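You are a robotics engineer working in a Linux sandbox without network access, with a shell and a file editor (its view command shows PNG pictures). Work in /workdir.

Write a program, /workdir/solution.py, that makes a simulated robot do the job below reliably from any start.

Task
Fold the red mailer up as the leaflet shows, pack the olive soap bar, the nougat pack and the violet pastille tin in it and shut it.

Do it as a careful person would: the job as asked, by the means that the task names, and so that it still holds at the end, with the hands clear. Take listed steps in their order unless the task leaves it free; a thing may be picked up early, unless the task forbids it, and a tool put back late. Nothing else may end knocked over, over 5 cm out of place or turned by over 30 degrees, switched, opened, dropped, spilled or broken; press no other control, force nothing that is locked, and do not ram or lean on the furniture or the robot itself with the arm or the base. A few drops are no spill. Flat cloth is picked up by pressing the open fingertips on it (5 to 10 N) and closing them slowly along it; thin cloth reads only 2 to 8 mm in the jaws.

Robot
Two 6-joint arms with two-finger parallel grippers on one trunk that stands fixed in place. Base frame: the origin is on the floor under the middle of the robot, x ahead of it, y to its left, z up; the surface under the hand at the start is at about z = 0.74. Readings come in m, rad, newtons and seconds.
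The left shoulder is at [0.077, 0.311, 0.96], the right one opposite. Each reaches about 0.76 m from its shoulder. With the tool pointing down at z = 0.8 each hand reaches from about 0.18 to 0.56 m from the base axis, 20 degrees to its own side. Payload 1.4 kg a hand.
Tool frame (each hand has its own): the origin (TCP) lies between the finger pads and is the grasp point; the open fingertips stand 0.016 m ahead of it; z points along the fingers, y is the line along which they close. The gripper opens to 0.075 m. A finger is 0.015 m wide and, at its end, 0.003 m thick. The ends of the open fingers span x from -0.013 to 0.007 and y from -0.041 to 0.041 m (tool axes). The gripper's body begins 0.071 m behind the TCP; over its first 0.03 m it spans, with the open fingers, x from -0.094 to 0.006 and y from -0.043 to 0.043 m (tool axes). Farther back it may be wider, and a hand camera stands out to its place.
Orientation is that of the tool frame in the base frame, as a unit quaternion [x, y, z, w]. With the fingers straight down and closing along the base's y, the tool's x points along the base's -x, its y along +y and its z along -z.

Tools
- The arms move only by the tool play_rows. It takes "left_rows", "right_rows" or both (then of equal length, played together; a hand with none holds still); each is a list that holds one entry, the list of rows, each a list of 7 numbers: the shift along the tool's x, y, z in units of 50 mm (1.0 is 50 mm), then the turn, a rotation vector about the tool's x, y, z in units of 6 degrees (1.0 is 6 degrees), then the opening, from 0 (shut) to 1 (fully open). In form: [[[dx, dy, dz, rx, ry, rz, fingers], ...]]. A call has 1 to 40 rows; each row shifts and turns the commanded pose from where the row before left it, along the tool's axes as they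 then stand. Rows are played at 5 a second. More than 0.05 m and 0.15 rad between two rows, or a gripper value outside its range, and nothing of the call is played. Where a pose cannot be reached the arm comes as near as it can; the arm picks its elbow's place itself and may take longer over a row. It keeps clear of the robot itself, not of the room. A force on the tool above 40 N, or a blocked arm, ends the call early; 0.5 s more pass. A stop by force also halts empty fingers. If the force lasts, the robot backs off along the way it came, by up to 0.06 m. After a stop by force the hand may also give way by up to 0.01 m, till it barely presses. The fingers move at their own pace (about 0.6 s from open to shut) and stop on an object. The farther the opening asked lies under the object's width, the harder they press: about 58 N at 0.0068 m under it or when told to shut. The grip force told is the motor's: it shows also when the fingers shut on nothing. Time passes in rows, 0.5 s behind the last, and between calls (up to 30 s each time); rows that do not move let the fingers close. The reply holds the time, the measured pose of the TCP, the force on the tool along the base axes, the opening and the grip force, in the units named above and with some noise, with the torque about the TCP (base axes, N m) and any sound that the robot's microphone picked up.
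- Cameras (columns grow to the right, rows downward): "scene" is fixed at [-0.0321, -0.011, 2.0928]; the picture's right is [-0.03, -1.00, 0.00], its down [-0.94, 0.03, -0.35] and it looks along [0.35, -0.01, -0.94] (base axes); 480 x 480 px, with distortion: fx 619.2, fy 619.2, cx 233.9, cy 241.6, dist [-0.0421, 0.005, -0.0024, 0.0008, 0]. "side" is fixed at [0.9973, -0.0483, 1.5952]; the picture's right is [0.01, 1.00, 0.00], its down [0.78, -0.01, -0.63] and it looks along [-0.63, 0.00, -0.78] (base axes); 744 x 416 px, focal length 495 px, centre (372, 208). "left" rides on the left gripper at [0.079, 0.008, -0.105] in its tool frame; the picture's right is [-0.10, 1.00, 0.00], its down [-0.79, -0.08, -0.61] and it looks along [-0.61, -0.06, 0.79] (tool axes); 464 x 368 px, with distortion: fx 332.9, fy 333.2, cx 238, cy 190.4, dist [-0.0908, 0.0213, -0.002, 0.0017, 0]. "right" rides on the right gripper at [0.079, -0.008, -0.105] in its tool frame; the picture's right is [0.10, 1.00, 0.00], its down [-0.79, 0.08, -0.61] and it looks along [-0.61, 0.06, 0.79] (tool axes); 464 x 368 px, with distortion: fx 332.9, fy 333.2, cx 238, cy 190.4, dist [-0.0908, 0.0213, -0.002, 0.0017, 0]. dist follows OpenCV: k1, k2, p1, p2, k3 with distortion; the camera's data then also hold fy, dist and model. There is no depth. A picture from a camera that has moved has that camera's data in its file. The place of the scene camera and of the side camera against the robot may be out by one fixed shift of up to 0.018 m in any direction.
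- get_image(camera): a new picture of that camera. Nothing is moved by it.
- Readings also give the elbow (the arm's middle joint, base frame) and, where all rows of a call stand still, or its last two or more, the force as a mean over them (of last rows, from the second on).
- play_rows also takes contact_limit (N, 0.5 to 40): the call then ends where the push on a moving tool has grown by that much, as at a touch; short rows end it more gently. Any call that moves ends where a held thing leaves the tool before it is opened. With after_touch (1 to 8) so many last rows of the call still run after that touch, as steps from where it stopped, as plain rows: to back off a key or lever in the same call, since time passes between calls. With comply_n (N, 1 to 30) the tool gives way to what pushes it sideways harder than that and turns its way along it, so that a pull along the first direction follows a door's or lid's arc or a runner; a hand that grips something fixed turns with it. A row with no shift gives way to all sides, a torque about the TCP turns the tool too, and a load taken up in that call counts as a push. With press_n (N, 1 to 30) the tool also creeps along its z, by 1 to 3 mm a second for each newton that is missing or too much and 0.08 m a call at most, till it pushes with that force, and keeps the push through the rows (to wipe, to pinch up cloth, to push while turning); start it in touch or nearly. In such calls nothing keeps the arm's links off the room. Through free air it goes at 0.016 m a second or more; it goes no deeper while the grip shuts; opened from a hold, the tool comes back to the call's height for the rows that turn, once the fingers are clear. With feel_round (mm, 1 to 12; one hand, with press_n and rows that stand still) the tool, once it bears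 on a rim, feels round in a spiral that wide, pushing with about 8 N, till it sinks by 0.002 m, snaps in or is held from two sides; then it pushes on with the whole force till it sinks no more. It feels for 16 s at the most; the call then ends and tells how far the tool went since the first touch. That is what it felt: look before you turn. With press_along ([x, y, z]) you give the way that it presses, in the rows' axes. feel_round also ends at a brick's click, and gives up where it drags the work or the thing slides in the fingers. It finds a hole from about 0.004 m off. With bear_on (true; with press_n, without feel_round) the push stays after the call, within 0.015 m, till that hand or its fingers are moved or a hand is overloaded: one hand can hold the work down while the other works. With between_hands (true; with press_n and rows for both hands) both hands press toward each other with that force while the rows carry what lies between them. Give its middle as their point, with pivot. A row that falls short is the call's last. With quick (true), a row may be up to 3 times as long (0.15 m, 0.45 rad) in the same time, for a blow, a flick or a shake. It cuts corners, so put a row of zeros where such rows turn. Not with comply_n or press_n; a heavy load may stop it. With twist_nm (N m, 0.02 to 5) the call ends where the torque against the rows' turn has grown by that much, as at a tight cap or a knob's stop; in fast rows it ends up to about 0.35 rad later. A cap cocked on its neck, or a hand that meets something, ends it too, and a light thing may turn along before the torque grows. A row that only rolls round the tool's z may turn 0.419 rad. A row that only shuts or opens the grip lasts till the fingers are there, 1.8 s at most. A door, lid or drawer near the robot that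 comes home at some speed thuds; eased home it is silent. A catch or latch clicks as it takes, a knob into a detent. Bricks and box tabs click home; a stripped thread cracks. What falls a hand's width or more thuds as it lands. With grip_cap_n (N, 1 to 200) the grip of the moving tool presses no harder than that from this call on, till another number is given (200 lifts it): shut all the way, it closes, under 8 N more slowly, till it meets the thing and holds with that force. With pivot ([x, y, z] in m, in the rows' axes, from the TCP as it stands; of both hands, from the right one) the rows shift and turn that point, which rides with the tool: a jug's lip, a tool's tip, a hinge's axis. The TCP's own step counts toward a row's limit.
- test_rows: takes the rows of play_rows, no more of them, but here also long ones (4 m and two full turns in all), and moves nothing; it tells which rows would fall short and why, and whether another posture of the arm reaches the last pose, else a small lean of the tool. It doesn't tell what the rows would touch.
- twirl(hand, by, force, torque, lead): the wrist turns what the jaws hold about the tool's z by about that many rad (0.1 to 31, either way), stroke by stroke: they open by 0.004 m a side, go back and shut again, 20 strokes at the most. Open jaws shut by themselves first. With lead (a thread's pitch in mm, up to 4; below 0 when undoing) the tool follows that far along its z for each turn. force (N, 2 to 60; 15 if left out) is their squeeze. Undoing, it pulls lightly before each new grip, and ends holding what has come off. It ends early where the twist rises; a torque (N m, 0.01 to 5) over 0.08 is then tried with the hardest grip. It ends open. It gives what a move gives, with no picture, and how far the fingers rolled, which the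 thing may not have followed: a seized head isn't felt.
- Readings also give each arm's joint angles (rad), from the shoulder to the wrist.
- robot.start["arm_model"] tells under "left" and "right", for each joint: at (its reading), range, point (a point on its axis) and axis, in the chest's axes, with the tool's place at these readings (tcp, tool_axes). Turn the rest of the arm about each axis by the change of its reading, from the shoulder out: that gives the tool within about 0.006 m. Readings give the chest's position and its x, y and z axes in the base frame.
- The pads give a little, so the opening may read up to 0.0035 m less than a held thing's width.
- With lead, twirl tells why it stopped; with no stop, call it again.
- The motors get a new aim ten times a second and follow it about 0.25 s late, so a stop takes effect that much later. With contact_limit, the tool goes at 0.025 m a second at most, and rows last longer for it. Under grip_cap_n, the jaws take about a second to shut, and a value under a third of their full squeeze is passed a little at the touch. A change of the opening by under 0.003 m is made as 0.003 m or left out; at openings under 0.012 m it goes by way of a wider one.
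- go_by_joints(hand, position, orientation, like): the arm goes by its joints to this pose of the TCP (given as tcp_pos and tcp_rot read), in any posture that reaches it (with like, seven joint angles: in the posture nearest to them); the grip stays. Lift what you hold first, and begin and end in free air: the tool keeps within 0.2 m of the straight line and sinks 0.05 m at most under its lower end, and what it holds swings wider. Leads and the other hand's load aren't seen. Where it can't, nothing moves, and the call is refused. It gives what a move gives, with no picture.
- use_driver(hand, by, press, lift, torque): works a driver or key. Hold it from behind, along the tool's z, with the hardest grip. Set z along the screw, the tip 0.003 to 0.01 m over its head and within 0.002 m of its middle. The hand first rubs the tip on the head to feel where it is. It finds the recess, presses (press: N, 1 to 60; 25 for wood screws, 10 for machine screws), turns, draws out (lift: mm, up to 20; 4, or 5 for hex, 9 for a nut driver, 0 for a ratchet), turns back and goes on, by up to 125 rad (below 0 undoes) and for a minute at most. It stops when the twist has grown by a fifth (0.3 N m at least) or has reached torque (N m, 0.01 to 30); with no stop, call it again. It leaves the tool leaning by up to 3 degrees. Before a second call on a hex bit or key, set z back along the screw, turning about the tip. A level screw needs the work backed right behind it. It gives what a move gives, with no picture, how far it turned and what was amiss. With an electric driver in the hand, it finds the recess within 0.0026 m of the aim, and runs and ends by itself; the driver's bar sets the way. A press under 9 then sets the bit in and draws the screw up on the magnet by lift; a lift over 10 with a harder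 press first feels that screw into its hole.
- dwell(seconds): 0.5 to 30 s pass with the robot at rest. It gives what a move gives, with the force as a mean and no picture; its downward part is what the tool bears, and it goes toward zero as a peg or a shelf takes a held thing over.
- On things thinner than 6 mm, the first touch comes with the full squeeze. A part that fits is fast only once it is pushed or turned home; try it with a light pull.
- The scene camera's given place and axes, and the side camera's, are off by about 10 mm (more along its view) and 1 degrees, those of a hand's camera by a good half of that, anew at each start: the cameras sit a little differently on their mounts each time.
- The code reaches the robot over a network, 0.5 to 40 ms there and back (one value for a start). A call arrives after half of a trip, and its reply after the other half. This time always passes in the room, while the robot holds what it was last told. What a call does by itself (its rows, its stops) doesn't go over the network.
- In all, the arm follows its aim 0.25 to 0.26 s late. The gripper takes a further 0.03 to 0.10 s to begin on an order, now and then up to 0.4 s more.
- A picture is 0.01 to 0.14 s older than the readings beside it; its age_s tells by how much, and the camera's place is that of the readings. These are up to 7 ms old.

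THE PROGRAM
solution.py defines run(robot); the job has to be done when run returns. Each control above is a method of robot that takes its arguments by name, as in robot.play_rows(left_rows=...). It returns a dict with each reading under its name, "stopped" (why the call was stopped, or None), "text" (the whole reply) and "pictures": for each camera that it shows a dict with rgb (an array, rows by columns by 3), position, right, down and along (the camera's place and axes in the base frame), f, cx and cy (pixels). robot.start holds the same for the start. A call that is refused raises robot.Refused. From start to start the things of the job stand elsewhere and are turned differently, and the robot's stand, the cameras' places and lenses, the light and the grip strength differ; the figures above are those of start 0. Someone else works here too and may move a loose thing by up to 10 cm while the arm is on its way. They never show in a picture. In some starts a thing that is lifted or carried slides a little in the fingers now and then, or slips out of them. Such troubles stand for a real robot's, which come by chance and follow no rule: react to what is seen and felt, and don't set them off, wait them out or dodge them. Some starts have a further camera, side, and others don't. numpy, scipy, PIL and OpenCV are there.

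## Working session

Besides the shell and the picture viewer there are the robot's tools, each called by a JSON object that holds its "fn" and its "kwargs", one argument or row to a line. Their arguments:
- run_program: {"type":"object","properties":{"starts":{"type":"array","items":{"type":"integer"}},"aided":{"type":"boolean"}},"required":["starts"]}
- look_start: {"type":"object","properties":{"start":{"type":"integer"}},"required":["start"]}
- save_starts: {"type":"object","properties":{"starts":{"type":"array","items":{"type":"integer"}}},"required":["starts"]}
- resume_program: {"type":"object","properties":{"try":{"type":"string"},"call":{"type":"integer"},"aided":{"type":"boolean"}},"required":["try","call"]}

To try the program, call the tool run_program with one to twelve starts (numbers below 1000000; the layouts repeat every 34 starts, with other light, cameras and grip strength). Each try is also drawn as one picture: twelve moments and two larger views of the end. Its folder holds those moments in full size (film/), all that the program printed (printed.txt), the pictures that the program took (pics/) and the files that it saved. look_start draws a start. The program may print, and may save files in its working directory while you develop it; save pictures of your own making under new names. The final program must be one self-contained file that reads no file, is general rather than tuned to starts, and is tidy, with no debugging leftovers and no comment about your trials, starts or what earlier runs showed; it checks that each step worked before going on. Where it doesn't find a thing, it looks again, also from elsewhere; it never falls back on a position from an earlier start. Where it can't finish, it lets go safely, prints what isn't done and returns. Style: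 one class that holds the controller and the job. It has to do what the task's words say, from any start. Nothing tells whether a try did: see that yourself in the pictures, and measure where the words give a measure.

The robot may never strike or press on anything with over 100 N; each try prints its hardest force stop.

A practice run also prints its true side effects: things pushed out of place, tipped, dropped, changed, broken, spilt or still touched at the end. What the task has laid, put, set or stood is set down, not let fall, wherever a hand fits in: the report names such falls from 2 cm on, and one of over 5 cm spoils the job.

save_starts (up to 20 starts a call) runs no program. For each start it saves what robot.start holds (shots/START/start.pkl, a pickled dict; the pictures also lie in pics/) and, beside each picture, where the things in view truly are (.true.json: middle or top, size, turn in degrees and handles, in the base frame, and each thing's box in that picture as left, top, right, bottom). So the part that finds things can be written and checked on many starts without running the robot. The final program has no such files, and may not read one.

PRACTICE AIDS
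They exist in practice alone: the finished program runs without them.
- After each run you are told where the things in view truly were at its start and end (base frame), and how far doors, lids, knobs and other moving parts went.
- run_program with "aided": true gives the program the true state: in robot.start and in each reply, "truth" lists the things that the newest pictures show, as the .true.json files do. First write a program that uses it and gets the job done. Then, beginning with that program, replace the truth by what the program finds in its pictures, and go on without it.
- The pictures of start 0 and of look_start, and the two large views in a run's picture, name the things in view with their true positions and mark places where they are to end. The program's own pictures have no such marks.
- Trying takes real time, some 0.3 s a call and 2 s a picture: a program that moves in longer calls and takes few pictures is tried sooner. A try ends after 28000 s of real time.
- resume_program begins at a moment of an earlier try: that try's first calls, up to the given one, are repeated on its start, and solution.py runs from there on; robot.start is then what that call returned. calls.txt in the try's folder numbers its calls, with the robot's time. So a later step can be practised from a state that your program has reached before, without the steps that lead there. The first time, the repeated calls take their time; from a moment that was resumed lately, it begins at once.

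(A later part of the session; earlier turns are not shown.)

```bash
cd /workdir && ls && wc -l src/*.py && cat src/00_head.py src/10_arm.py
```

```text
__pycache__
dev
pics
runs
shots
solution.py
src
start0
tmp
   172 src/00_head.py
   200 src/10_arm.py
    22 src/15_hand.py
   110 src/17_route.py
   211 src/20_see.py
    86 src/22_track.py
   115 src/25_table.py
   144 src/30_cal.py
   223 src/40_fold.py
    63 src/42_plan.py
   193 src/45_goods.py
   277 src/50_steps.py
   107 src/60_job.py
  1923 total
"""Folds the red mailer as its leaflet shows, packs the three goods into it and shuts it.

Places on the mailer are given in its own frame: a runs from the middle of the floor toward the lid, b to the left,
z up from the table. Angles are in degrees unless they are joint angles.
"""
import collections
import contextlib
import functools
import itertools
import re

import cv2
import numpy as np
from scipy.ndimage import binary_fill_holes, distance_transform_edt, map_coordinates, median_filter, minimum_filter
from scipy.optimize import least_squares, minimize
from scipy.spatial import ConvexHull, KDTree
from scipy.spatial.transform import Rotation

TABLE = 0.74
CARD = 0.003
SIDE = {'left': 1.0, 'right': -1.0}
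OTHER = {'left': 'right', 'right': 'left'}

# The arm: joint ranges (the elbow is never quite stretched), link masses (kg), the motors' stiffness (N m per rad), and
# how far each joint gives under load unseen by its motor (rad per N m).
JOINT_LOW = np.array([-2.583, -1.536, 0.55, -1.536, 0.035, -2.059])
JOINT_HIGH = np.array([3.019, 2.059, 3.054, 1.536, 3.107, 2.059])
LINK_MASS = np.array([1.2, 1.0, 0.4, 0.8])
JOINT_STIFFNESS = np.array([55.0, 78.0, 54.0, 14.0, 11.5, 11.5])
JOINT_GIVE = np.radians([0.0, 0.06, 0.1, 0.35, 0.0, 0.0])
ON_ARM = np.insert(np.eye(5)[1:], 1, [(0, 0.6, 0.4, 0, 0), (0, 0.3, 0.7, 0, 0)], axis=0)
TOOL_DOWN = np.diag([-1.0, 1.0, -1.0])
TIP = np.array([0.001, 0.0, 0.016])
WRIST_TO_TIP = np.array([0.044, 0.0, 0.1663]) + TIP
JAW = 0.075
FREE = np.zeros(3)
UP = np.array([0.0, 0.0, 1.0])

# The goods: width and length, and their colours against the table's (log of red/green, green/blue and green).
GOODS = {
    'soap bar': (0.046, 0.07, [(-0.28, 0.14, 0.0)]),
    'pastille tin': (0.05, 0.05, [(0.05, -0.62, -0.1), (0.1, -0.95, -0.5)]),
    'nougat pack': (0.032, 0.095, [(-0.15, -0.2, 0.4), (0.13, 0.27, 0.15)]),
}
THICK = 0.017
# How each is packed: its place (a, b) on the floor, the heading of its length, the tool's pitch, the tilt that keeps
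# the hand off the walls, and the grip (N). The tuck flap needs room along the front, the wings along the sides.
PACKING = {
    'soap bar': (0.0, 0.051, 0, 33, 18, 10),
    'pastille tin': (-0.019, -0.025, 0, 20, 0, 10),
    'nougat pack': (0.032, -0.021, 90, 18, 22, 6.5),
}
# What each step asks of the place where it is done, in their order: the mailer's possible headings, how far it turns
# from there, how far left of the bare strip's middle it should be, whether the lid stands up, the hand at work, the pose
# of the hand that holds, and the hardest poses of the one at work. A pose is a, b, z (mm), yaw, pitch and roll. A step
# on the right side is given as its mirror image on the left.
EARS = (range(-16, 17, 4), [0], 0, True, 'left', [(-54, 20, 39, 90, 25, 0), (-54, 20, 109, 90, 25, 0)],
        [(83, 170, 36, 0, 0, -62), (83, 134, 18, 0, 0, -62), (-92, 159, 34, 0, 0, -62)])
WALL = (range(-8, 25, 4), [0], 0, True, 'left', [(-54, -50, 109, 90, 40, 0), (-54, -50, 39, 90, 40, 0)],
        [(8, 235, 2, 18, -12, -12), (107, 162, 153, -10, 0, -62), (-22, 209, 80, 0, 33, -51), (0, 79, 28, 0, 33, 14)])
WING = (range(-12, 21, 4), [0], 0, True, 'left', [(-54, -50, 109, 90, 40, 0), (-54, -50, 39, 90, 40, 0)],
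        [(79, 167, 141, 0, 0, -62), (26, 50, 122, 36, 0, -62), (-8, 170, 165, 16, 0, -62)])
STATIONS = {
    'blank': (range(-78, -53, 4), [-8, 8], 0.06, False, 'left', [(139, -26, 73, 90, 22, 40), (97, 0, 3, 90, 22, 40)],
              [(-135, 30, 2, 72, -12, -12), (-109, 15, 44, 72, -12, -12), (-72, 23, 6, 71, -8, -16), (-88, 22, 58, 91, 37, -41),
               (96, 19, 164, 90, 38, -30)]),
    'overbend': (range(-115, -94, 5), [0, 15, 30, 45], 0.06, False, 'left', [], [(-22, 30, 22, 90, 38, 57), (-54, 30, 39, 90, 38, 0)]),
    'back': (range(-40, -14, 5), [-45, -30, -15, 0, 15], 0.03, False, 'right', [(0, 196, 83, 0, 15, 0), (0, 196, 3, 0, 15, 0)],
             [(181, -160, 89, 10, 0, 62), (187, -85, 80, 10, 0, 62), (-14, -40, 45, 10, 0, 35)]),
    'left ears': EARS, 'right ears': EARS, 'right wall': WALL, 'left wall': WALL,
    'packing': (range(-12, 13, 4), [0], 0, True, 'left', [(32, -21, 25, 90, 18, -22), (13, -21, 108, 90, 18, -22)],
                [(0, 51, 25, 0, 33, 18), (0, 35, 108, 0, 33, 18), (-19, -25, 100, 0, 20, 0)]),
    'left wing': WING, 'right wing': WING,
    'lid': (range(-8, 17, 4), [0], 0, False, 'left', [], [(54, 56, 238, -90, 36, 0), (42, 15, 172, -90, 36, 78), (-10, 15, 161, -90, 36, 73)]),
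}


def turn(axis, degrees):
    """Rotation matrix about an axis, given as 'x', 'y', 'z' or a unit vector."""
    axis = np.eye(3)['xyz'.index(axis)] if isinstance(axis, str) else np.asarray(axis, float)
    return cv2.Rodrigues(axis * np.radians(degrees))[0]


def about(axis, angles):
    """Rotation matrices about axis 0, 1 or 2, one for each of the angles (rad)."""
    i, j = (axis + 1) % 3, (axis + 2) % 3
    matrices = np.zeros((*np.shape(angles), 3, 3))
    matrices[..., axis, axis] = 1
    matrices[..., i, i] = matrices[..., j, j] = np.cos(angles)
    matrices[..., j, i] = np.sin(angles)
    matrices[..., i, j] = -matrices[..., j, i]
    return matrices


def spin(vector):
    """Rotation matrix of a rotation vector."""
    return cv2.Rodrigues(np.asarray(vector, float))[0]


def spin_of(matrix):
    """Rotation vector of a rotation matrix."""
    return Rotation.from_matrix(matrix).as_rotvec()


def wrap(degrees, period=360.0):
    return (degrees + period / 2) % period - period / 2


def cutting_pattern():
    """Each panel's parent, the way (a, b) it points from its crease, the crease's place and its outline, in metres."""
    def whole(half):
        return half + [(a, -b) for a, b in reversed(half) if b]

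    notch = [(-106.6, 0), (-108.3, 6), (-112.6, 9.6), (-117.2, 10.5)]
    panels = {
        'floor': (None, (-1, 0), -54, whole([(-54, 93.3), (54, 93.3)])),
        'front': ('floor', (-1, 0), 54, whole(notch + [(-117.2, 90), (-54, 90)])),
        'back': ('floor', (1, 0), 54, whole([(54, 90), (117, 90)])),
        'lid': ('back', (1, 0), 117, whole([(117, 82), (221.6, 82)])),
        'flap': ('lid', (1, 0), 221.6,
                 whole([(221.6, 77.7), (259, 77.7), (270, 74.2), (277.3, 65.6), (279.5, 56.4)])),
    }
    ear = [(56.8, 90), (56.8, 136), (61, 140.1), (99.3, 140.1), (113.6, 114.8), (115.2, 90)]
    halves = {
        'front ear': ('front', 90, [(-a, b) for a, b in ear]),
        'back ear': ('back', 90, ear),
        'outer': ('floor', 93.3, [(-55.8, 93.3), (-55.8, 157.5), (55.8, 157.5), (55.8, 93.3)]),
        'top': ('{} outer', 156.3, [(-51.8, 156.3), (-51.6, 163), (51.6, 163), (51.8, 156.3)]),
        'inner': ('{} top', 163, [(-51.6, 163), (-48.5, 223.8), (48.5, 223.8), (51.6, 163)]),
        'wing': ('lid', 82, [(118.3, 82), (119.7, 90), (124.8, 101), (134, 113.2), (148, 125.8), (164.2, 136.3),
                             (197, 136.3), (216, 82)]),
    }
    for (side, sign), (name, (parent, crease, outline)) in itertools.product(SIDE.items(), halves.items()):
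        panels[f'{side} {name}'] = (parent.format(side), (0, sign), crease, [(a, sign * b) for a, b in outline])
    return {name: (parent, np.array([*way, 0.0]), crease / 1000, np.array([(a, b, 0.0) for a, b in outline]) / 1000)
            for name, (parent, way, crease, outline) in panels.items()}


PANELS = cutting_pattern()


class Hindered(Exception):
    """One attempt at a step went wrong."""


class MailerJob:
    def __init__(self, robot):
        self.robot = robot
        self.reading = robot.start
        self.offset = {hand: np.zeros(6) for hand in SIDE}
        self.base = {hand: (np.zeros(3), np.eye(3)) for hand in SIDE}
        self.sent = {hand: self.read_pose(hand) for hand in SIDE}
        self.trim = dict.fromkeys(SIDE, np.zeros(6))
        self.goal = {hand: (*self.pose(hand), self.width(hand) / JAW, FREE) for hand in SIDE}
        self.stations = {}
        self.clicks = 0
        self.load = None
        self.latched = dict.fromkeys(SIDE, False)
        self.mount = {}
        for name, picture in robot.start['pictures'].items():
            place, axes = self.stated_pose(picture)
            tip, tool = self.read_pose(name) if name in SIDE else (np.zeros(3), np.eye(3))
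            self.mount[name] = (tool.T @ (place - tip), tool.T @ axes)
        self.fixed = [name for name in self.mount if name not in SIDE]
        self.box = np.zeros(3)
        self.fold = dict.fromkeys(PANELS, 0.0)
        self.rim = self.rim_points()
        self.wood = {}
        self.near, self.left, self.right, self.far = 0.0, 0.7, -0.7, np.array([(-1.0, 1.2), (1.0, 1.2)])
        self.goods, self.packed = {}, {}
        self.chance = np.random.default_rng(0)

    # ------------------------------------------------------------------ the arms' geometry

    @staticmethod
    def forward(hand, joints):
        """Fingertip, tool axes and the places of shoulder, elbow, both wrist joints and the motor that juts out there."""
        s, joints = SIDE[hand], np.moveaxis(joints, -1, 0)
        axes = about(2, -s * joints[0])
        shoulder = np.array([0.06, 0.3 * s, 0.96]) + axes @ [0.02, 0, 0]
        axes = axes @ about(1, joints[1])
        elbow = shoulder + axes @ [0, 0, 0.264]
        axes = axes @ about(1, joints[2] - np.pi / 2)
        knuckle = elbow + axes @ [0.245, 0, 0.06]
        axes = axes @ about(1, joints[3] - np.pi / 2)
        wrist, motor = knuckle + axes @ [0, 0, -0.074], knuckle + axes @ [0.085, 0, -0.074]
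        axes = axes @ about(0, s * (joints[4] - np.pi / 2)) @ about(2, s * joints[5]) @ TOOL_DOWN
        return wrist + axes @ WRIST_TO_TIP, axes, np.stack([shoulder, elbow, knuckle, wrist, motor], axis=-2)

    @staticmethod
    def inverse(hand, tip, axes):
        """Joint angles for a pose, or for the nearest that the arm stretches to, and by how much (rad) it falls short."""
        s, crook = SIDE[hand], np.arctan2(0.06, 0.245)
        x, y, z = np.moveaxis(tip - axes @ WRIST_TO_TIP - [0.06, 0.3 * s, 0.96], -1, 0)
        swing = np.arctan2(y, x)
        rest = about(2, -swing) @ axes @ TOOL_DOWN
        pitch = np.arctan2(rest[..., 0, 2], rest[..., 2, 2])
        lean = -np.arcsin(np.clip(rest[..., 1, 2], -1, 1))
        roll = np.arctan2(rest[..., 1, 0], rest[..., 1, 1])
        out, up = np.hypot(x, y) - 0.02 + 0.074 * np.sin(pitch), z + 0.074 * np.cos(pitch)
        upper, lower = 0.264, np.hypot(0.245, 0.06)
        cosine = (out ** 2 + up ** 2 - upper ** 2 - lower ** 2) / (2 * upper * lower)
        bend = np.arccos(np.clip(cosine, -1, np.cos(JOINT_LOW[2] - crook)))
        lift = np.arctan2(out, up) - np.arctan2(lower * np.sin(bend), upper + lower * np.cos(bend))
        joints = [-s * swing, lift, bend + crook, pitch + np.pi - lift - bend - crook, np.pi / 2 + s * lean, s * roll]
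        return np.stack(joints, axis=-1), 3 * np.abs(cosine - np.cos(bend))

    def sag(self, hand, joints):
        """How far the links hang beyond their motors under their own weight."""
        _, axes, chain = self.forward(hand, joints)
        chain[..., 4, :] = chain[..., 3, :] + axes @ [0.02, 0, 0.12]
        out = (chain * about(2, -SIDE[hand] * joints[..., 0])[..., None, :, 0]).sum(axis=-1)
        centres, torque = (out[..., :-1] + out[..., 1:]) / 2, np.zeros(joints.shape)
        for i in range(3):
            torque[..., i + 1] = 9.81 * (centres[..., i:] - out[..., i, None]) @ LINK_MASS[i:]
        return JOINT_GIVE * torque

    def read_joints(self, hand):
        return np.delete(self.reading[f'{hand}_joint angles'], 2)

    def read_pose(self, hand):
        """The fingertip's pose as the motors tell it."""
        return self.forward(hand, self.read_joints(hand))[:2]

    def true_pose(self, hand, joints):
        """The fingertip's true pose at these angles of the motors."""
        tip, axes, _ = self.forward(hand, joints + self.offset[hand] + self.sag(hand, joints))
        shift, tilt = self.base[hand]
        return shift + tilt @ tip, tilt @ axes

    def pose(self, hand):
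        return self.true_pose(hand, self.read_joints(hand))

    def motor_joints(self, hand, tip, axes):
        """The motors' angles that bring the fingertip truly to a pose, and the least room (rad) to any limit."""
        shift, tilt = self.base[hand]
        joints, short = self.inverse(hand, (tip - shift) @ tilt, tilt.T @ axes)
        joints = joints - self.offset[hand] - self.sag(hand, joints)
        return joints, np.minimum(joints - JOINT_LOW, JOINT_HIGH - joints).min(axis=-1) - short

    # ------------------------------------------------------------------ moving

    def take(self, reply):
        if 'left_tcp_pos' in reply:
            self.reading = reply
        self.clicks += str(reply.get('heard')).count('click')
        return reply

    def force(self, hand):
        return np.array(self.reading[f'{hand}_ft_force'])

    def width(self, hand):
        return self.reading[f'{hand}_grip_width']

    def wait(self, seconds):
        self.take(self.robot.dwell(seconds=seconds))

    def command(self, hand, tip, axes, force):
        """The pose to ask of the soft motors so that the fingertip truly comes to this one and pushes with a force."""
        joints = self.motor_joints(hand, tip, axes)[0] + self.trim[hand]
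        if np.any(force):
            tip = self.forward(hand, joints)[0]
            torque = np.array([(self.forward(hand, joints + 1e-5 * unit)[0] - tip) @ force for unit in np.eye(6)]) / 1e-5
            joints = joints + torque * (1 / JOINT_STIFFNESS + JOINT_GIVE)
        return self.forward(hand, np.clip(joints, JOINT_LOW + 0.005, JOINT_HIGH - 0.005))[:2]

    def rows(self, paths):
        """For paths of equal length: each hand's rows, the pose that each row asks for, and the pose that it serves."""
        rows, asked, served = {hand: [] for hand in paths}, {hand: [self.sent[hand]] for hand in paths}, []
        for index, poses in enumerate(zip(*paths.values())):
            steps = []
            for hand, (tip, axes, opening, force) in zip(paths, poses):
                (was_tip, was_axes), (tip, axes) = asked[hand][-1], self.command(hand, tip, axes, force)
                centre = was_tip - was_axes @ TIP
                steps.append((hand, was_axes, centre, was_axes.T @ (tip - axes @ TIP - centre),
                              spin_of(was_axes.T @ axes), float(np.clip(opening, 0, 1))))
            parts = 1 + int(max(max(np.linalg.norm(step[3]) / 0.048, np.linalg.norm(step[4]) / 0.145) for step in steps))
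            served += [index] * parts
            for (hand, axes, centre, shift, rotation, opening), part in itertools.product(steps, range(parts)):
                rows[hand].append([*(spin(-rotation * part / parts) @ shift / parts / 0.05).tolist(),
                                   *(np.degrees(rotation) / parts / 6).tolist(), opening])
                turned = axes @ spin(rotation * (part + 1) / parts)
                asked[hand].append((centre + axes @ shift * (part + 1) / parts + turned @ TIP, turned))
        return rows, asked, served

    def play(self, paths, lives=4, **options):
        """Plays a list of poses (tip, axes, opening, force) for each hand, one a row.

        It goes on after a row that falls short, and where only card has slid from the jaws."""
        length = max(map(len, paths.values()))
        paths = {hand: [(*pose, FREE)[:4] for pose in path + path[-1:] * (length - len(path))]
                 for hand, path in paths.items()}
        rows, asked, served = self.rows(paths)
        for first in range(0, len(served), 40):
            reply = self.take(self.robot.play_rows(**{f'{hand}_rows': [rows[hand][first:first + 40]] for hand in rows},
                                                   **options))
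            early = reply['stopped'] or ''.join(re.findall(r'out of reach.*', reply['text']))
            row = re.search(r'row (\d+)', early)
            done = min(first + (int(row[1]) if row else 40), len(served))
            for hand in paths:
                self.sent[hand], self.goal[hand] = asked[hand][done], paths[hand][served[done - 1]]
            if not early:
                continue
            rest = {hand: path[served[done - 1] + 1:] for hand, path in paths.items()}
            if reply['stopped']:
                self.sent = {hand: self.read_pose(hand) for hand in SIDE}
                rest = {hand: [self.goal[hand], *rest.get(hand, [])] for hand in SIDE}
            if not lives or reply['stopped'] and (self.load or 'left the tool' not in early):
                self.sent = {hand: self.read_pose(hand) for hand in SIDE}
                self.goal = {hand: (*self.pose(hand), self.goal[hand][2], FREE) for hand in SIDE}
                raise Hindered(early)
            if all(rest.values()):
                self.play(rest, lives - 1, **options)
            return

    def line(self, hand, way, step=0.02, swing=6.0):
        """Poses along straight lines through the way's poses; None, or a part left out, keeps what was."""
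        tip, axes, opening, force = self.goal[hand]
        path = []
        for pose in way:
            to_tip, to_axes, to_opening, to_force = (
                old if new is None else new for old, new in itertools.zip_longest((tip, axes, opening, force), pose))
            rotation = spin_of(axes.T @ to_axes)
            count = int(np.ceil(max(np.linalg.norm(to_tip - tip) / step, np.linalg.norm(to_force - force) / 4,
                                    np.degrees(np.linalg.norm(rotation)) / swing, 1) - 1e-6))
            path += [(tip + (to_tip - tip) * t, axes @ spin(rotation * t), opening + (to_opening - opening) * t,
                      force + (to_force - force) * t) for t in np.arange(1, count + 1) / count]
            tip, axes, opening, force = np.array(to_tip, float), to_axes, to_opening, np.array(to_force, float)
        return path

    def move(self, hand, *way, step=0.02, **options):
        self.play({hand: self.line(hand, way, step)}, **options)

    def shift(self, hand, by, step=0.02):
        """Eases off any force and moves the hand straight."""
        self.move(hand, (None, None, None, FREE), (self.goal[hand][0] + by,), step=step)

    def grip(self, hand, opening, **options):
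        tip, axes, _, force = self.goal[hand]
        self.play({hand: [(tip, axes, opening, force)] * 2}, **options)

    def settle(self, hand, within=0.0012):
        """In free air: trims the command, joint by joint, till the hand has truly come to its goal."""
        tip, axes = self.goal[hand][:2]
        wanted, before = self.motor_joints(hand, tip, axes)[0], np.inf
        for _ in range(5):
            miss, joints = np.linalg.norm(tip - self.pose(hand)[0]), self.read_joints(hand)
            if miss < within:
                return
            if miss > 0.018:
                self.sent[hand], self.trim[hand] = self.read_pose(hand), np.zeros(6)
            else:
                stuck = np.abs(joints - before) < 0.0015
                step = wanted - joints + stuck * np.clip(wanted - joints, -0.006, 0.006)
                self.trim[hand] = np.clip(self.trim[hand] + step, -0.05, 0.05)
            before = joints
            self.play({hand: [self.goal[hand]]})
        if np.linalg.norm(tip - self.pose(hand)[0]) > 0.008:
            raise Hindered(f'the {hand} hand does not get to its place')

    def catch_up(self, hand, way, most=8.0):
        """Under load: pushes harder along a way till the hand is at its goal."""
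        for _ in range(3):
            lag, force = (self.goal[hand][0] - self.pose(hand)[0]) @ way, self.goal[hand][3]
            if abs(lag) < 0.003 or (force @ way) * np.sign(lag) >= most:
                break
            self.move(hand, (None, None, None, force + way * np.clip(180 * lag, -3, 3)))

    def aim(self, yaw=0.0, pitch=0.0, roll=0.0):
        """Tool axes as lean gives them, in the mailer's frame."""
        return self.lean(yaw + self.box[2], pitch, roll)
```

```bash
cd /workdir && cat src/15_hand.py src/17_route.py
```

```text
    # ------------------------------------------------------------------ the hand's shape

    @staticmethod
    def finger_points(opening):
        """Points on both fingers, in tool axes from between the tips."""
        back = np.arange(0, 0.0661, 0.003)
        wide = np.interp(back, [0, 0.03, 0.048, 0.06, 0.066], [0.015, 0.036, 0.055, 0.075, 0.098])
        thick = np.interp(back, [0, 0.025, 0.05, 0.066], [0.0025, 0.007, 0.014, 0.021])
        return np.array([(0.005 - w * i, side * (opening * JAW / 2 + t * j + 1e-6), -s)
                         for s, w, t in zip(back, wide, thick) for i in np.linspace(0, 1, 5) for j in (0, 1)
                         for side in (-1, 1)])

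    @staticmethod
    @functools.cache
    def body_points():
        """Points on the gripper's body, the wrist and the camera's arm, in tool axes from between the tips."""
        block = itertools.product(np.linspace(-0.095, 0.005, 7), np.linspace(-0.043, 0.043, 6), (-0.075, -0.1, -0.117))
        ring = [(np.cos(t), np.sin(t)) for t in np.arange(8) * np.pi / 4]
        wrist = [(-0.045 + 0.033 * c, 0.033 * s, -z) for c, s in ring for z in (0.135, 0.16, 0.185, 0.21)]
        arm = [(x, 0.02 * c, -0.135 + 0.02 * s) for c, s in ring for x in (0.0, 0.025, 0.05, 0.075, 0.1)]
        return np.array([*block, *wrist, *arm])


    # ------------------------------------------------------------------ finding a way

    def card_points(self, box=None, fold=None):
        """Points all over the mailer."""
        return np.vstack([np.linspace(self.rim[name][0], self.rim[name][0].mean(axis=0), 12).reshape(-1, 3) @ axes.T + origin
                          for name, (axes, origin) in self.frames(box, fold).items()])

    @staticmethod
    def free_space(*things):
        """A function that tells how far points are from the robot's trunk and from things given as points."""
        cell, corner, shape = 0.008, np.array([0.0, -0.72, TABLE]), (110, 180, 44)

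        def cells(points):
            return tuple(np.moveaxis(np.clip(np.round((points - corner) / cell).astype(int), 0, np.array(shape) - 1), -1, 0))

        free = np.ones(shape, bool)
        free[cells(np.vstack(things))] = free[:21, 36:145, 10:17] = False
        distance = distance_transform_edt(free, sampling=cell).astype('f')
        return lambda points: distance[cells(points)]

    def surroundings(self, without=None):
        """The free space round the mailer, the goods but one, and all else."""
        return self.free_space(self.clutter(without), self.card_points())

    def ease(self, hand, tip, axes, space):
        """How easily (rad) a hand takes poses; below zero where it can't, or where its body would touch something."""
        joints, room = self.motor_joints(hand, tip, axes)
        body = tip[..., None, :] + self.body_points()[::2] @ np.swapaxes(axes, -1, -2)
        links = self.forward(hand, joints + self.offset[hand])[2][..., 2:, :]
        clear = np.minimum(space(body).min(axis=-1), space(links).min(axis=-1) - 0.04)
        return np.min([room, 12 * (clear - 0.007), 50 * (body[..., 2].min(axis=-1) - TABLE - 0.004)], axis=0)

    def apart(self, joints):
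        """How far the two arms keep from each other at these angles of their motors."""
        (left, radii), (right, _) = (self.bulk(hand, joints[hand]) for hand in SIDE)
        gaps = np.linalg.norm(left[..., :, None, :] - right[..., None, :, :], axis=-1) - radii[:, None] - radii
        return gaps.min(axis=(-1, -2))

    def bulk(self, hand, joints):
        """Centres and radii of the balls by which the robot keeps its arms apart."""
        tip, axes, chain = self.forward(hand, joints)
        on_hand = np.array([(-0.045, 0, -0.13), (-0.045, 0, -0.09), (-0.08, 0, -0.09), (-0.01, 0, -0.09), (0.04, 0, -0.13),
                            (0.08, 0, -0.125), (-0.02, 0, -0.045), (0, 0, -0.01)])
        centres = np.concatenate([ON_ARM @ chain, tip[..., None, :] + on_hand @ np.swapaxes(axes, -1, -2)], axis=-2)
        return centres, np.array([40, 40, 40, 68, 68, 37, 53, 53, 30, 30, 18, 18, 22, 16]) / 1000

    def clearance(self, hand, joints, opening, space):
        """How far the arm keeps from everything at each set of the motors' angles, limits of the joints included."""
        shift, tilt = self.base[hand]
        tip, axes, chain = self.forward(hand, joints + self.offset[hand])
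        shell = np.vstack([self.finger_points(opening)[::13], self.body_points()[::3]])
        if self.load and self.load[0] == hand:
            shell = np.vstack([shell, self.load[1][::2]])
        points = (tip[..., None, :] + shell @ np.swapaxes(axes, -1, -2)) @ tilt.T + shift
        links = ON_ARM @ chain @ tilt.T + shift
        mine, radii = self.bulk(hand, joints)
        apart = self.apart({hand: joints, OTHER[hand]: self.inverse(OTHER[hand], *self.sent[OTHER[hand]])[0]})
        folded = np.linalg.norm(mine[..., 6:, None, :] - np.linspace(chain[..., 0, :], chain[..., 1, :], 4, axis=-2)[
            ..., None, :, :], axis=-1) - radii[6:, None] - 0.04
        room = np.minimum(joints - JOINT_LOW, JOINT_HIGH - joints).min(axis=-1)
        return np.min([space(points).min(axis=-1), points[..., 2].min(axis=-1) - TABLE, space(links).min(axis=-1) - 0.04,
                       apart, folded.min(axis=(-1, -2)), 0.015 + room / 3], axis=0)

    def route(self, hand, end, margin=0.04):
        """Poses along a smooth way through the joints to a pose, bent so that it keeps clear of everything."""
        first, last = (self.motor_joints(hand, *pose[:2])[0] for pose in (self.goal[hand], end))
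        space, opening = self.surroundings(), max(self.goal[hand][2], end[2])
        t = np.linspace(0, 1, 31)[:, None]
        bows = np.sin(np.pi * t * [1, 2, 3]) / [1, 2, 3]

        def judge(bends):
            ways = first + t * (last - first) + bows @ bends
            steps = np.linalg.norm(np.gradient(ways, axis=-2) * [1, 1, 1, 0.5, 0.4, 0.2], axis=-1)
            clear = self.clearance(hand, ways, opening, space)
            return ways, (steps + 400 * (steps + 0.02) * np.maximum(1 - clear / margin, 0) ** 3).sum(axis=-1), clear

        way, cost, clear = judge(np.zeros((3, 6)))
        wanted = np.minimum(min(clear[0], clear[-1]) - 0.004 + 0.3 * np.minimum(t, 1 - t)[:, 0], 0.7 * margin)
        for spread in (0.25, 0.45, 0.7):
            if (clear >= wanted).all():
                break
            mean = np.zeros((3, 6))
            for _ in range(7):
                trials = np.vstack([mean + spread * self.chance.normal(size=(79, 3, 6)), [mean]])
                ways, costs, clears = judge(trials)
                best = np.argsort(costs)[:10]
                mean, spread = trials[best].mean(axis=0), 0.02 + trials[best].std(axis=0)
                if costs[best[0]] < cost:
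                    way, cost, clear = ways[best[0]], costs[best[0]], clears[best[0]]
        if clear.min() < min(0.008, clear[0] - 0.005, clear[-1] - 0.005):
            raise Hindered(f'the {hand} hand finds no clear way')
        poses = [self.true_pose(hand, joints) for joints in way]
        pace = np.cumsum([0] + [max(np.linalg.norm(b[0] - a[0]) / np.clip(gap, 0.02, 0.04),
                                    np.linalg.norm(spin_of(a[1].T @ b[1])) / 0.13, 1e-6)
                                for a, b, gap in zip(poses, poses[1:], clear)])
        marks = np.linspace(0, pace[-1], int(pace[-1]) + 2)[1:]
        return [(*self.true_pose(hand, joints), end[2], FREE)
                for joints in np.array([np.interp(marks, pace, column) for column in way.T]).T]

    def travel(self, hand, pose, approach=FREE):
        """Goes by a clear way to where the approach begins, and from there straight on to a pose."""
        tips = np.linspace(pose[0] - approach, pose[0], 2 + int(np.linalg.norm(approach) / 0.02))
        self.play({hand: self.route(hand, (tips[0], *pose[1:])) + [(tip, *pose[1:3]) for tip in tips]})

    def park(self, *hands):
        for hand in hands:
            place = np.array([0.25, 0.44 * SIDE[hand], 0.97])
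            if np.linalg.norm(self.goal[hand][0] - place) > 0.001:
                self.travel(hand, (place, TOOL_DOWN, self.goal[hand][2]))
```

```bash
cd /workdir && cat src/40_fold.py src/42_plan.py
```

```text
    # ------------------------------------------------------------------ strokes

    def crease(self, panel, angle):
        """A panel's rotation and shift, as frames gives them, were it folded to this angle."""
        return self.frames(fold={**self.fold, panel: angle})[panel]

    @staticmethod
    def between(keys, steps):
        """Values from key to key, no step in any column larger than the one given for it."""
        keys = np.array(keys, float)
        values = [keys[0]] if len(keys) == 1 else []
        for key, following in zip(keys, keys[1:]):
            count = int(np.ceil((np.abs(following - key) / steps).max() - 1e-6))
            values += list(np.linspace(key, following, max(count, 1) + 1)[1:])
        return values

    def stroke(self, panel, edge, yaw, *keys, lift=0.0):
        """Poses in which the pad of the outer finger takes a panel round by a point (a, b) of its edge.

        The tool's yaw is about the one given. Each key gives: the panel's angle, how far the fingertip's leading
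        corner reaches past the edge, the push toward the crease, the jaws' opening, and the tool's skew against
        the edge, its pitch, and its roll toward the crease."""
        inward = -PANELS[panel][1]
        sense = inward @ turn('z', yaw)[:, 1]
        path = []
        for angle, bite, push, opening, skew, pitch, roll in self.between(keys, [4, 0.005, 3, 0.15, 7.5, 7.5, 7.5]):
            frame, origin = self.crease(panel, angle)
            axes = self.aim(yaw + sense * skew, pitch, sense * roll)
            corner = origin + frame @ [*edge, 0] + bite * self.aim(yaw, 0, sense * roll)[:, 2]
            across = axes[:, 1] * np.sign(axes[:, 1] @ frame @ (inward + UP))
            path.append((corner + 0.01 * axes[:, 0] + opening * JAW / 2 * across, axes, opening,
                         frame @ (push * inward + lift * UP)))
        return path

    def touch(self, panel, fold, spot, axes, opening=0.0, finger=0):
        """The pose in which the fingers touch a panel from outside at a spot (a, b), with the creases as in fold.

        With open jaws, finger is the side (tool y) of the one that touches."""
        fold = {**self.fold, **fold}
        family = [panel]
        for name, (parent, *_) in PANELS.items():
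            if parent in family and abs(fold[name]) < 15:
                family.append(name)
        outlines = [PANELS[name][3][:, :2].astype('f') for name in family]
        frame, origin = self.frames(fold=fold)[panel]
        points = self.finger_points(0.0)
        points = points[points[:, 1] * finger >= 0] @ axes.T @ frame + [*spot, 0]
        depth = next((point[2] for point in points[np.argsort(-points[:, 2])] if any(
            cv2.pointPolygonTest(outline, point[:2].tolist(), True) > -0.001 for outline in outlines)), 0.0)
        return origin + frame @ [*spot, -depth - CARD / 2] - finger * opening * JAW / 2 * axes[:, 1], axes, opening

    def shove(self, panel, *keys):
        """Poses in which the shut fingers push a panel round from outside.

        Each key gives: the panel's angle, the spot (a, b) of the pattern that the tips are at, and the tool's yaw,
        pitch and roll."""
        return [self.touch(panel, {panel: angle}, (a, b), self.aim(*lean))
                for angle, a, b, *lean in self.between(keys, [4, 0.012, 0.012, 7, 7, 7])]

    def roll_over(self, side, *keys):
        """Poses in which the inner finger takes a standing side wall's inner half over and down into the box.

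        Each key gives: that half's angle from upright, the finger's distance from its crease, the jaws' opening,
        the tool's roll toward the box and the finger's push."""
        s = SIDE[side]
        path = []
        for angle, reach, opening, roll, push in self.between(keys, [6, 0.006, 0.12, 6, 2]):
            fold = {f'{side} outer': 91, f'{side} top': min(angle, 90), f'{side} inner': max(angle - 90, 0)}
            pose = self.touch(f'{side} inner', fold, (0.0, s * (0.163 + reach)), self.aim(0, 33, -s * roll), opening, -s)
            path.append((*pose, push * self.frames(fold={**self.fold, **fold})[f'{side} inner'][0][:, 2]))
        return path

    def come_to(self, hand, pose, approach, within):
        """Brings a hand to a pose close to the mailer while nothing holds that, and sees that it is still there."""
        self.travel(hand, pose, approach)
        self.settle(hand, within)
        box, fold = self.box, dict(self.fold)
        self.track()
        if np.linalg.norm(self.box[:2] - box[:2]) > 0.01 or abs(wrap(self.box[2] - box[2])) > 5:
            raise Hindered('the mailer is no longer where it was')
        self.box, self.fold = box, fold

    def pin(self, hand, panel, a, b, axes, opening=0.0, force=16.0):
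        """Presses a panel flat with the fingertips."""
        frame, origin = self.frames()[panel]
        self.come_to(hand, (origin + frame @ [a, b, 0.014], axes, opening), -0.025 * UP, 0.003)
        self.move(hand, (self.at(a, b, CARD),), (None, None, None, -force * UP), step=0.006)

    def get_under(self, hand, panel, edge, yaw, push=5.5):
        """Gets a finger under the edge of a flat panel while the other hand pins the blank.

        The fingertip rocks on the table: one corner lifts the edge by friction, then the other turns in under it.
        Gives the last key of that stroke."""
        holder = OTHER[hand]
        way, crease = PANELS[panel][1:3]
        inward = turn('z', self.box[2]) @ -way
        per_mm = np.degrees(0.001 / (way[:2] @ edge - crease))
        keys = [(0, 0.0015, push, 0.55, 18, -12, 12), (8 * per_mm, 0, push, 0.55, 18, 14, 12),
                (8 * per_mm, 0, push, 0.55, -10, 20, 25), (20 * per_mm, 0, 3, 0.5, -4, 36, 36)]
        tip, axes, opening, _ = self.stroke(panel, edge, yaw, keys[0])[0]
        self.travel(hand, (tip + 0.008 * (UP - inward), axes, opening), -0.03 * UP)
        self.settle(hand)
        self.move(hand, (tip - 0.008 * inward, None, None, -5 * UP), (tip, None, None, 2 * inward - 5 * UP), step=0.004)
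        pressing = self.goal[holder][3][2] * UP
        self.play({hand: self.line(hand, [(None, None, None, push * inward - 4 * UP)]),
                   holder: self.line(holder, [(None, None, None, pressing - push / 3 * inward)])})
        if (tip - self.pose(hand)[0]) @ inward > 0.004:
            self.move(hand, (None, None, None, (push + 2) * inward - 3 * UP))
        path = self.stroke(panel, edge, yaw, *keys)
        downs = np.interp(np.arange(len(path)), [-1, 3, 7, len(path) - 1], [4, 2, 1, 0])
        self.play({hand: [(*pose[:3], pose[3] - down * UP) for pose, down in zip(path, downs)]})
        return keys[-1]

    def carry(self, hand, panel, *keys):
        """Poses in which a hand that pinches a panel moves the mailer.

        Each key gives: the mailer's pose, the floor's tilt, the panel's angle and the push down on the table."""
        frame, origin = self.frames()[panel]
        tip, axes, opening, force = self.goal[hand]
        tip, axes = frame.T @ (tip - origin), frame.T @ axes
        start = (*self.box, self.fold['floor'], self.fold[panel], -force[2])
        path = []
        for *box, self.fold['floor'], self.fold[panel], press in self.between([start, *keys], [0.012, 0.012, 4, 4, 4, 2]):
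            self.box = np.array(box)
            frame, origin = self.frames()[panel]
            path.append((origin + frame @ tip, frame @ axes, opening, -press * UP))
        return path

    def pinch_pose(self, box, side, b, pitch):
        """The pose of jaws round the front wall, with their camera to one side and b off the middle toward it."""
        frame, origin = self.frames(box)['front']
        return origin + frame @ [-0.092, side * b, 0], frame @ turn('y', -90) @ self.lean(-90 * side, pitch)

    def pinch(self, hand, *grip):
        """Pinches the raised front wall from its free edge."""
        tip, axes = self.pinch_pose(self.box, *grip)
        out = -self.frames()['front'][0][:, 0]
        self.come_to(hand, (tip + 0.04 * out, axes, 0.4), -0.02 * out, 0.002)
        self.move(hand, (tip,), (None, None, 0.0), (None,))
        if not 0.001 < self.width(hand) < 0.008:
            raise Hindered('the front wall is not in the jaws')

    def grip_lasts(self, hand, grip, boxes, space):
        """Through how many of these poses a hand can take the mailer in one grip; the fraction tells how easily."""
        tip, axes = self.pinch_pose(np.zeros(3), *grip)
        card = KDTree(self.card_points(np.zeros(3)))
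        ease = np.minimum.accumulate(np.min(
            [self.ease_at(hand, boxes, tip + up * UP, axes, space, card)[0] for up in (0, 0.06)], axis=0))
        return (ease > 0.03).sum() + min(ease[ease > 0.03].min(initial=1), 0.5)

    def slide(self, to):
        """Brings the mailer to a pose by its front wall, in as many grips as the arms' reach demands."""
        while np.linalg.norm(to[:2] - self.box[:2]) > 0.012 or abs(to[2] - self.box[2]) > 5:
            boxes, space = np.linspace(self.box, to, 13), self.free_space(self.clutter())
            lasts, hand, grip = max((self.grip_lasts(hand, grip, boxes, space), hand, grip) for hand in SIDE
                                    for grip in itertools.product((1, -1), (0.045, 0), (10, 25, 40)))
            if lasts < 3:
                raise Hindered('the mailer is out of reach')
            self.pinch(hand, *grip)
            self.play({hand: self.carry(hand, 'front', (*boxes[int(lasts) - 1], 0, self.fold['front'], 1))})
            self.let_go(hand)
            self.park(hand)
            self.track()
            if lasts > len(boxes):
                return

    def hold(self, hand, to, b=0.05, pitch=40.0, force=13.0):
        """Takes the mailer by its front wall, b toward the hand's side, slides it to a pose and presses it down."""
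        grip = (SIDE[hand], b, pitch)
        if self.grip_lasts(hand, grip, self.box[None], self.free_space(self.clutter())) < 1:
            self.slide(to)
        self.pinch(hand, *grip)
        self.play({hand: self.carry(hand, 'front', (*to, 0, 90, 1), (*to, 0, 90, force))})
        self.track()

    def let_go(self, hand, opening=0.4):
        self.move(hand, (None, None, None, FREE), (None, None, opening), (None,), (self.goal[hand][0] + 0.07 * UP,))

    def depth_in_blank(self, points, panels=PANELS):
        """How far inside these panels of the flat blank points (a, b) lie; below zero: how far outside."""
        cell, half = 0.002, 200
        shape = np.zeros((2 * half + 1,) * 2, 'u1')
        for name in panels:
            cv2.fillPoly(shape, [np.round(PANELS[name][3][:, :2] / cell + half).astype('i')], 1)
        shape = cv2.morphologyEx(shape, cv2.MORPH_CLOSE, np.ones((3, 3), 'u1'))
        depth = distance_transform_edt(shape) - distance_transform_edt(1 - shape)
        return self.sample(depth, np.clip(points / cell + half, 0, 2 * half)) * cell

    def drag_spots(self, boxes, leans):
        """For each hand a spot on the flat of the blank that it can follow through these poses."""
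        flat = [name for name, (axes, _) in self.frames().items() if axes[2, 2] > 0.98]
        grid = np.array(list(itertools.product(np.arange(-0.1, 0.26, 0.015), np.arange(-0.21, 0.211, 0.015), [CARD])))
        grid = grid[self.depth_in_blank(grid[:, :2], flat) > 0.027]
        tracks = np.array([[*box[:2], TABLE] + grid @ turn('z', box[2]).T for box in boxes])
        middle, card = tracks.mean(axis=(0, 1)), self.card_points()
        space, costs, joints = self.free_space(self.clutter(), card[card[:, 2] > TABLE + 0.02]), {}, {}
        for hand, s in SIDE.items():
            wish = [np.clip(middle[0], 0.36, 0.46), middle[1] + 0.12 * s, TABLE]
            cost = (np.linalg.norm(tracks - wish, axis=2) + np.maximum(0.25 - self.ease(hand, tracks, leans[hand], space), 0)
                    + (self.room_on_table(tracks).min(axis=0) < 0.02)).max(axis=0)
            best = np.argsort(cost)[:40]
            costs[hand], joints[hand] = (cost[best], grid[best]), self.motor_joints(hand, tracks[:, best], leans[hand])[0]
        apart = self.apart({'left': joints['left'][:, :, None], 'right': joints['right'][:, None]}).min(axis=0)
        cost = costs['left'][0][:, None] + costs['right'][0] + 10 * np.maximum(0.04 - apart, 0)
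        return {hand: costs[hand][1][index] for hand, index in zip(SIDE, np.unravel_index(cost.argmin(), cost.shape))}

    def drag(self, *boxes):
        """Slides the flat blank through these poses under the fingertips of both hands, which slip on it a little."""
        boxes = [self.box, *boxes, boxes[-1] + 0.3 * (boxes[-1] - self.box)]
        leans = {hand: self.lean(-25 * s, 20, -15 * s) for hand, s in SIDE.items()}
        spots = self.drag_spots(boxes, leans)
        for hand in SIDE:
            self.travel(hand, (self.at(*spots[hand]) + 0.012 * UP, leans[hand], 0.0), -0.03 * UP)
            self.settle(hand, 0.004)
        paths = {hand: self.line(hand, [(self.at(*spots[hand]),), (None, None, None, -7 * UP)], 0.0061) for hand in SIDE}
        for self.box in self.between(boxes, [0.012, 0.012, 4]):
            for hand, path in paths.items():
                way = self.at(*spots[hand]) - path[-1][0]
                path.append((self.at(*spots[hand]), leans[hand], 0.0, 4 * way / (np.linalg.norm(way) + 1e-6) - 7 * UP))
        self.play(paths)
        self.play({hand: self.line(hand, [(None, None, None, FREE), (self.goal[hand][0] + 0.03 * UP,)])
                   for hand in SIDE})


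    # ------------------------------------------------------------------ where the work is done

    def blank_outline(self, box, panels=PANELS):
        return np.vstack([self.rim[name][0][::3] for name in panels]) @ turn('z', box[2]).T + [*box[:2], 0]

    def ease_at(self, hand, boxes, tip, axes, space, card):
        """For the mailer at each of these poses: how easily a hand takes a pose that goes with it, and by which joints."""
        turns, places = about(2, np.radians(boxes[:, 2])), boxes * [1, 1, 0]
        tip, axes = places + turns @ tip, turns @ axes
        joints = self.motor_joints(hand, tip, axes)[0]
        links = (self.forward(hand, joints + self.offset[hand])[2][:, 2:] - places[:, None]) @ turns
        return np.minimum(self.ease(hand, tip, axes, space), 0.1 + 12 * (card.query(links)[0].min(axis=1) - 0.04)), joints

    def plan_station(self, name, space):
        """The mailer's pose in which the arms most easily reach all that a step asks, with room on the table."""
        headings, sweep, aside, standing, worker, holding, working = STATIONS[name]
        m = -1 if name.startswith('right') else 1
        hands = (OTHER[worker], worker)[::m]
        boxes = np.array(list(itertools.product(np.arange(0.33, 0.49, 0.01), np.arange(-0.13, 0.131, 0.01), headings))) * [1, 1, m]
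        card = KDTree(self.card_points(np.zeros(3), {**dict.fromkeys(PANELS, 0), 'back': 85 * standing}))
        margins, joints, footing = [], {}, [(-0.045, 0.09, 0), (-0.045, -0.09, 0)]
        for hand, poses in zip(hands, (holding, working)):
            for pose in np.reshape(poses, (-1, 6)) * [0.001, 0.001 * m, 0.001, m, 1, m]:
                ease, joints[hand] = self.ease_at(hand, boxes, pose[:3] + TABLE * UP, self.lean(*pose[3:]), space, card)
                margins += [ease, 0.2 + 10 * self.apart(joints)] if len(joints) > 1 and name != 'packing' else [ease]
                footing += [pose[:3]] * int(pose[2] < 0.005)
        outline = np.vstack([PANELS[panel][3] for panel in PANELS if name == 'blank' or 'inner' in panel])
        for points, edges, turns in ((np.array(footing), slice(4), [0]), (outline, slice(2, 4), sweep)):
            for turned in turns:
                placed = points @ about(2, -np.radians(boxes[:, 2] + turned)) + (boxes * [1, 1, 0])[:, None]
                margins.append(0.1 + 15 * self.room_on_table(placed)[edges].min(axis=(0, 2)))
        usual = [0.41, (self.left + self.right) / 2 + aside, boxes[:, 2].mean()]
        self.dbg = (boxes, np.array(margins))
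        return boxes[((np.maximum(0.3 - np.array(margins), 0) ** 3).sum(axis=0) + (boxes - usual) ** 2 @ [0.3, 0.5, 2e-5]).argmin()]

    def way_of_blank(self):
        """Poses by which the flat blank goes to its station, turning about its middle."""
        middle, goal = np.array([0.043, 0, 0]), self.stations['blank']
        start, end = (box[:2] + (turn('z', box[2]) @ middle)[:2] for box in (self.box, goal))
        turns = self.box[2] + wrap(goal[2] - self.box[2]) * np.linspace(0, 1, 25)
        way = []
        for t, heading in zip(np.linspace(0, 1, 25), turns):
            box = np.r_[start + (end - start) * t - (turn('z', heading) @ middle)[:2], heading]
            _, _, mat, leaflet = np.minimum(self.room_on_table(self.blank_outline(box)).min(axis=1) - 0.015, 0)
            way.append(box + np.array([leaflet, -mat, 0]) * (0 < t < 1))
        return way

    def clear_of_work(self, points, steps):
        """How far points on the table keep from what the mailer, and the fingers at its edges, sweep in these steps."""
        def local(boxes):
            return np.array([(points[..., :2] - box[:2]) @ turn('z', box[2])[:2, :2] for box in boxes])

        way = self.way_of_blank() if 'blank' in steps else [self.box]
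        a, b = np.moveaxis(local(self.between([way[-1], *map(self.stations.get, steps)], [0.02, 0.02, 6])), -1, 0)
        gaps = [np.hypot(np.maximum(np.abs(a) - 0.056, 0), np.maximum(np.abs(b) - 0.226, 0))]
        if 'blank' in steps:
            gaps.append(-self.depth_in_blank(local(way)))
        for step, finger in {'blank': (-0.135, 0.03), 'right wall': (0.008, -0.24), 'left wall': (0.008, 0.24)}.items():
            if step in steps:
                gaps.append(np.linalg.norm(local([self.stations[step]]) - finger, axis=-1) - 0.022)
        return np.vstack(gaps).min(axis=0)
```

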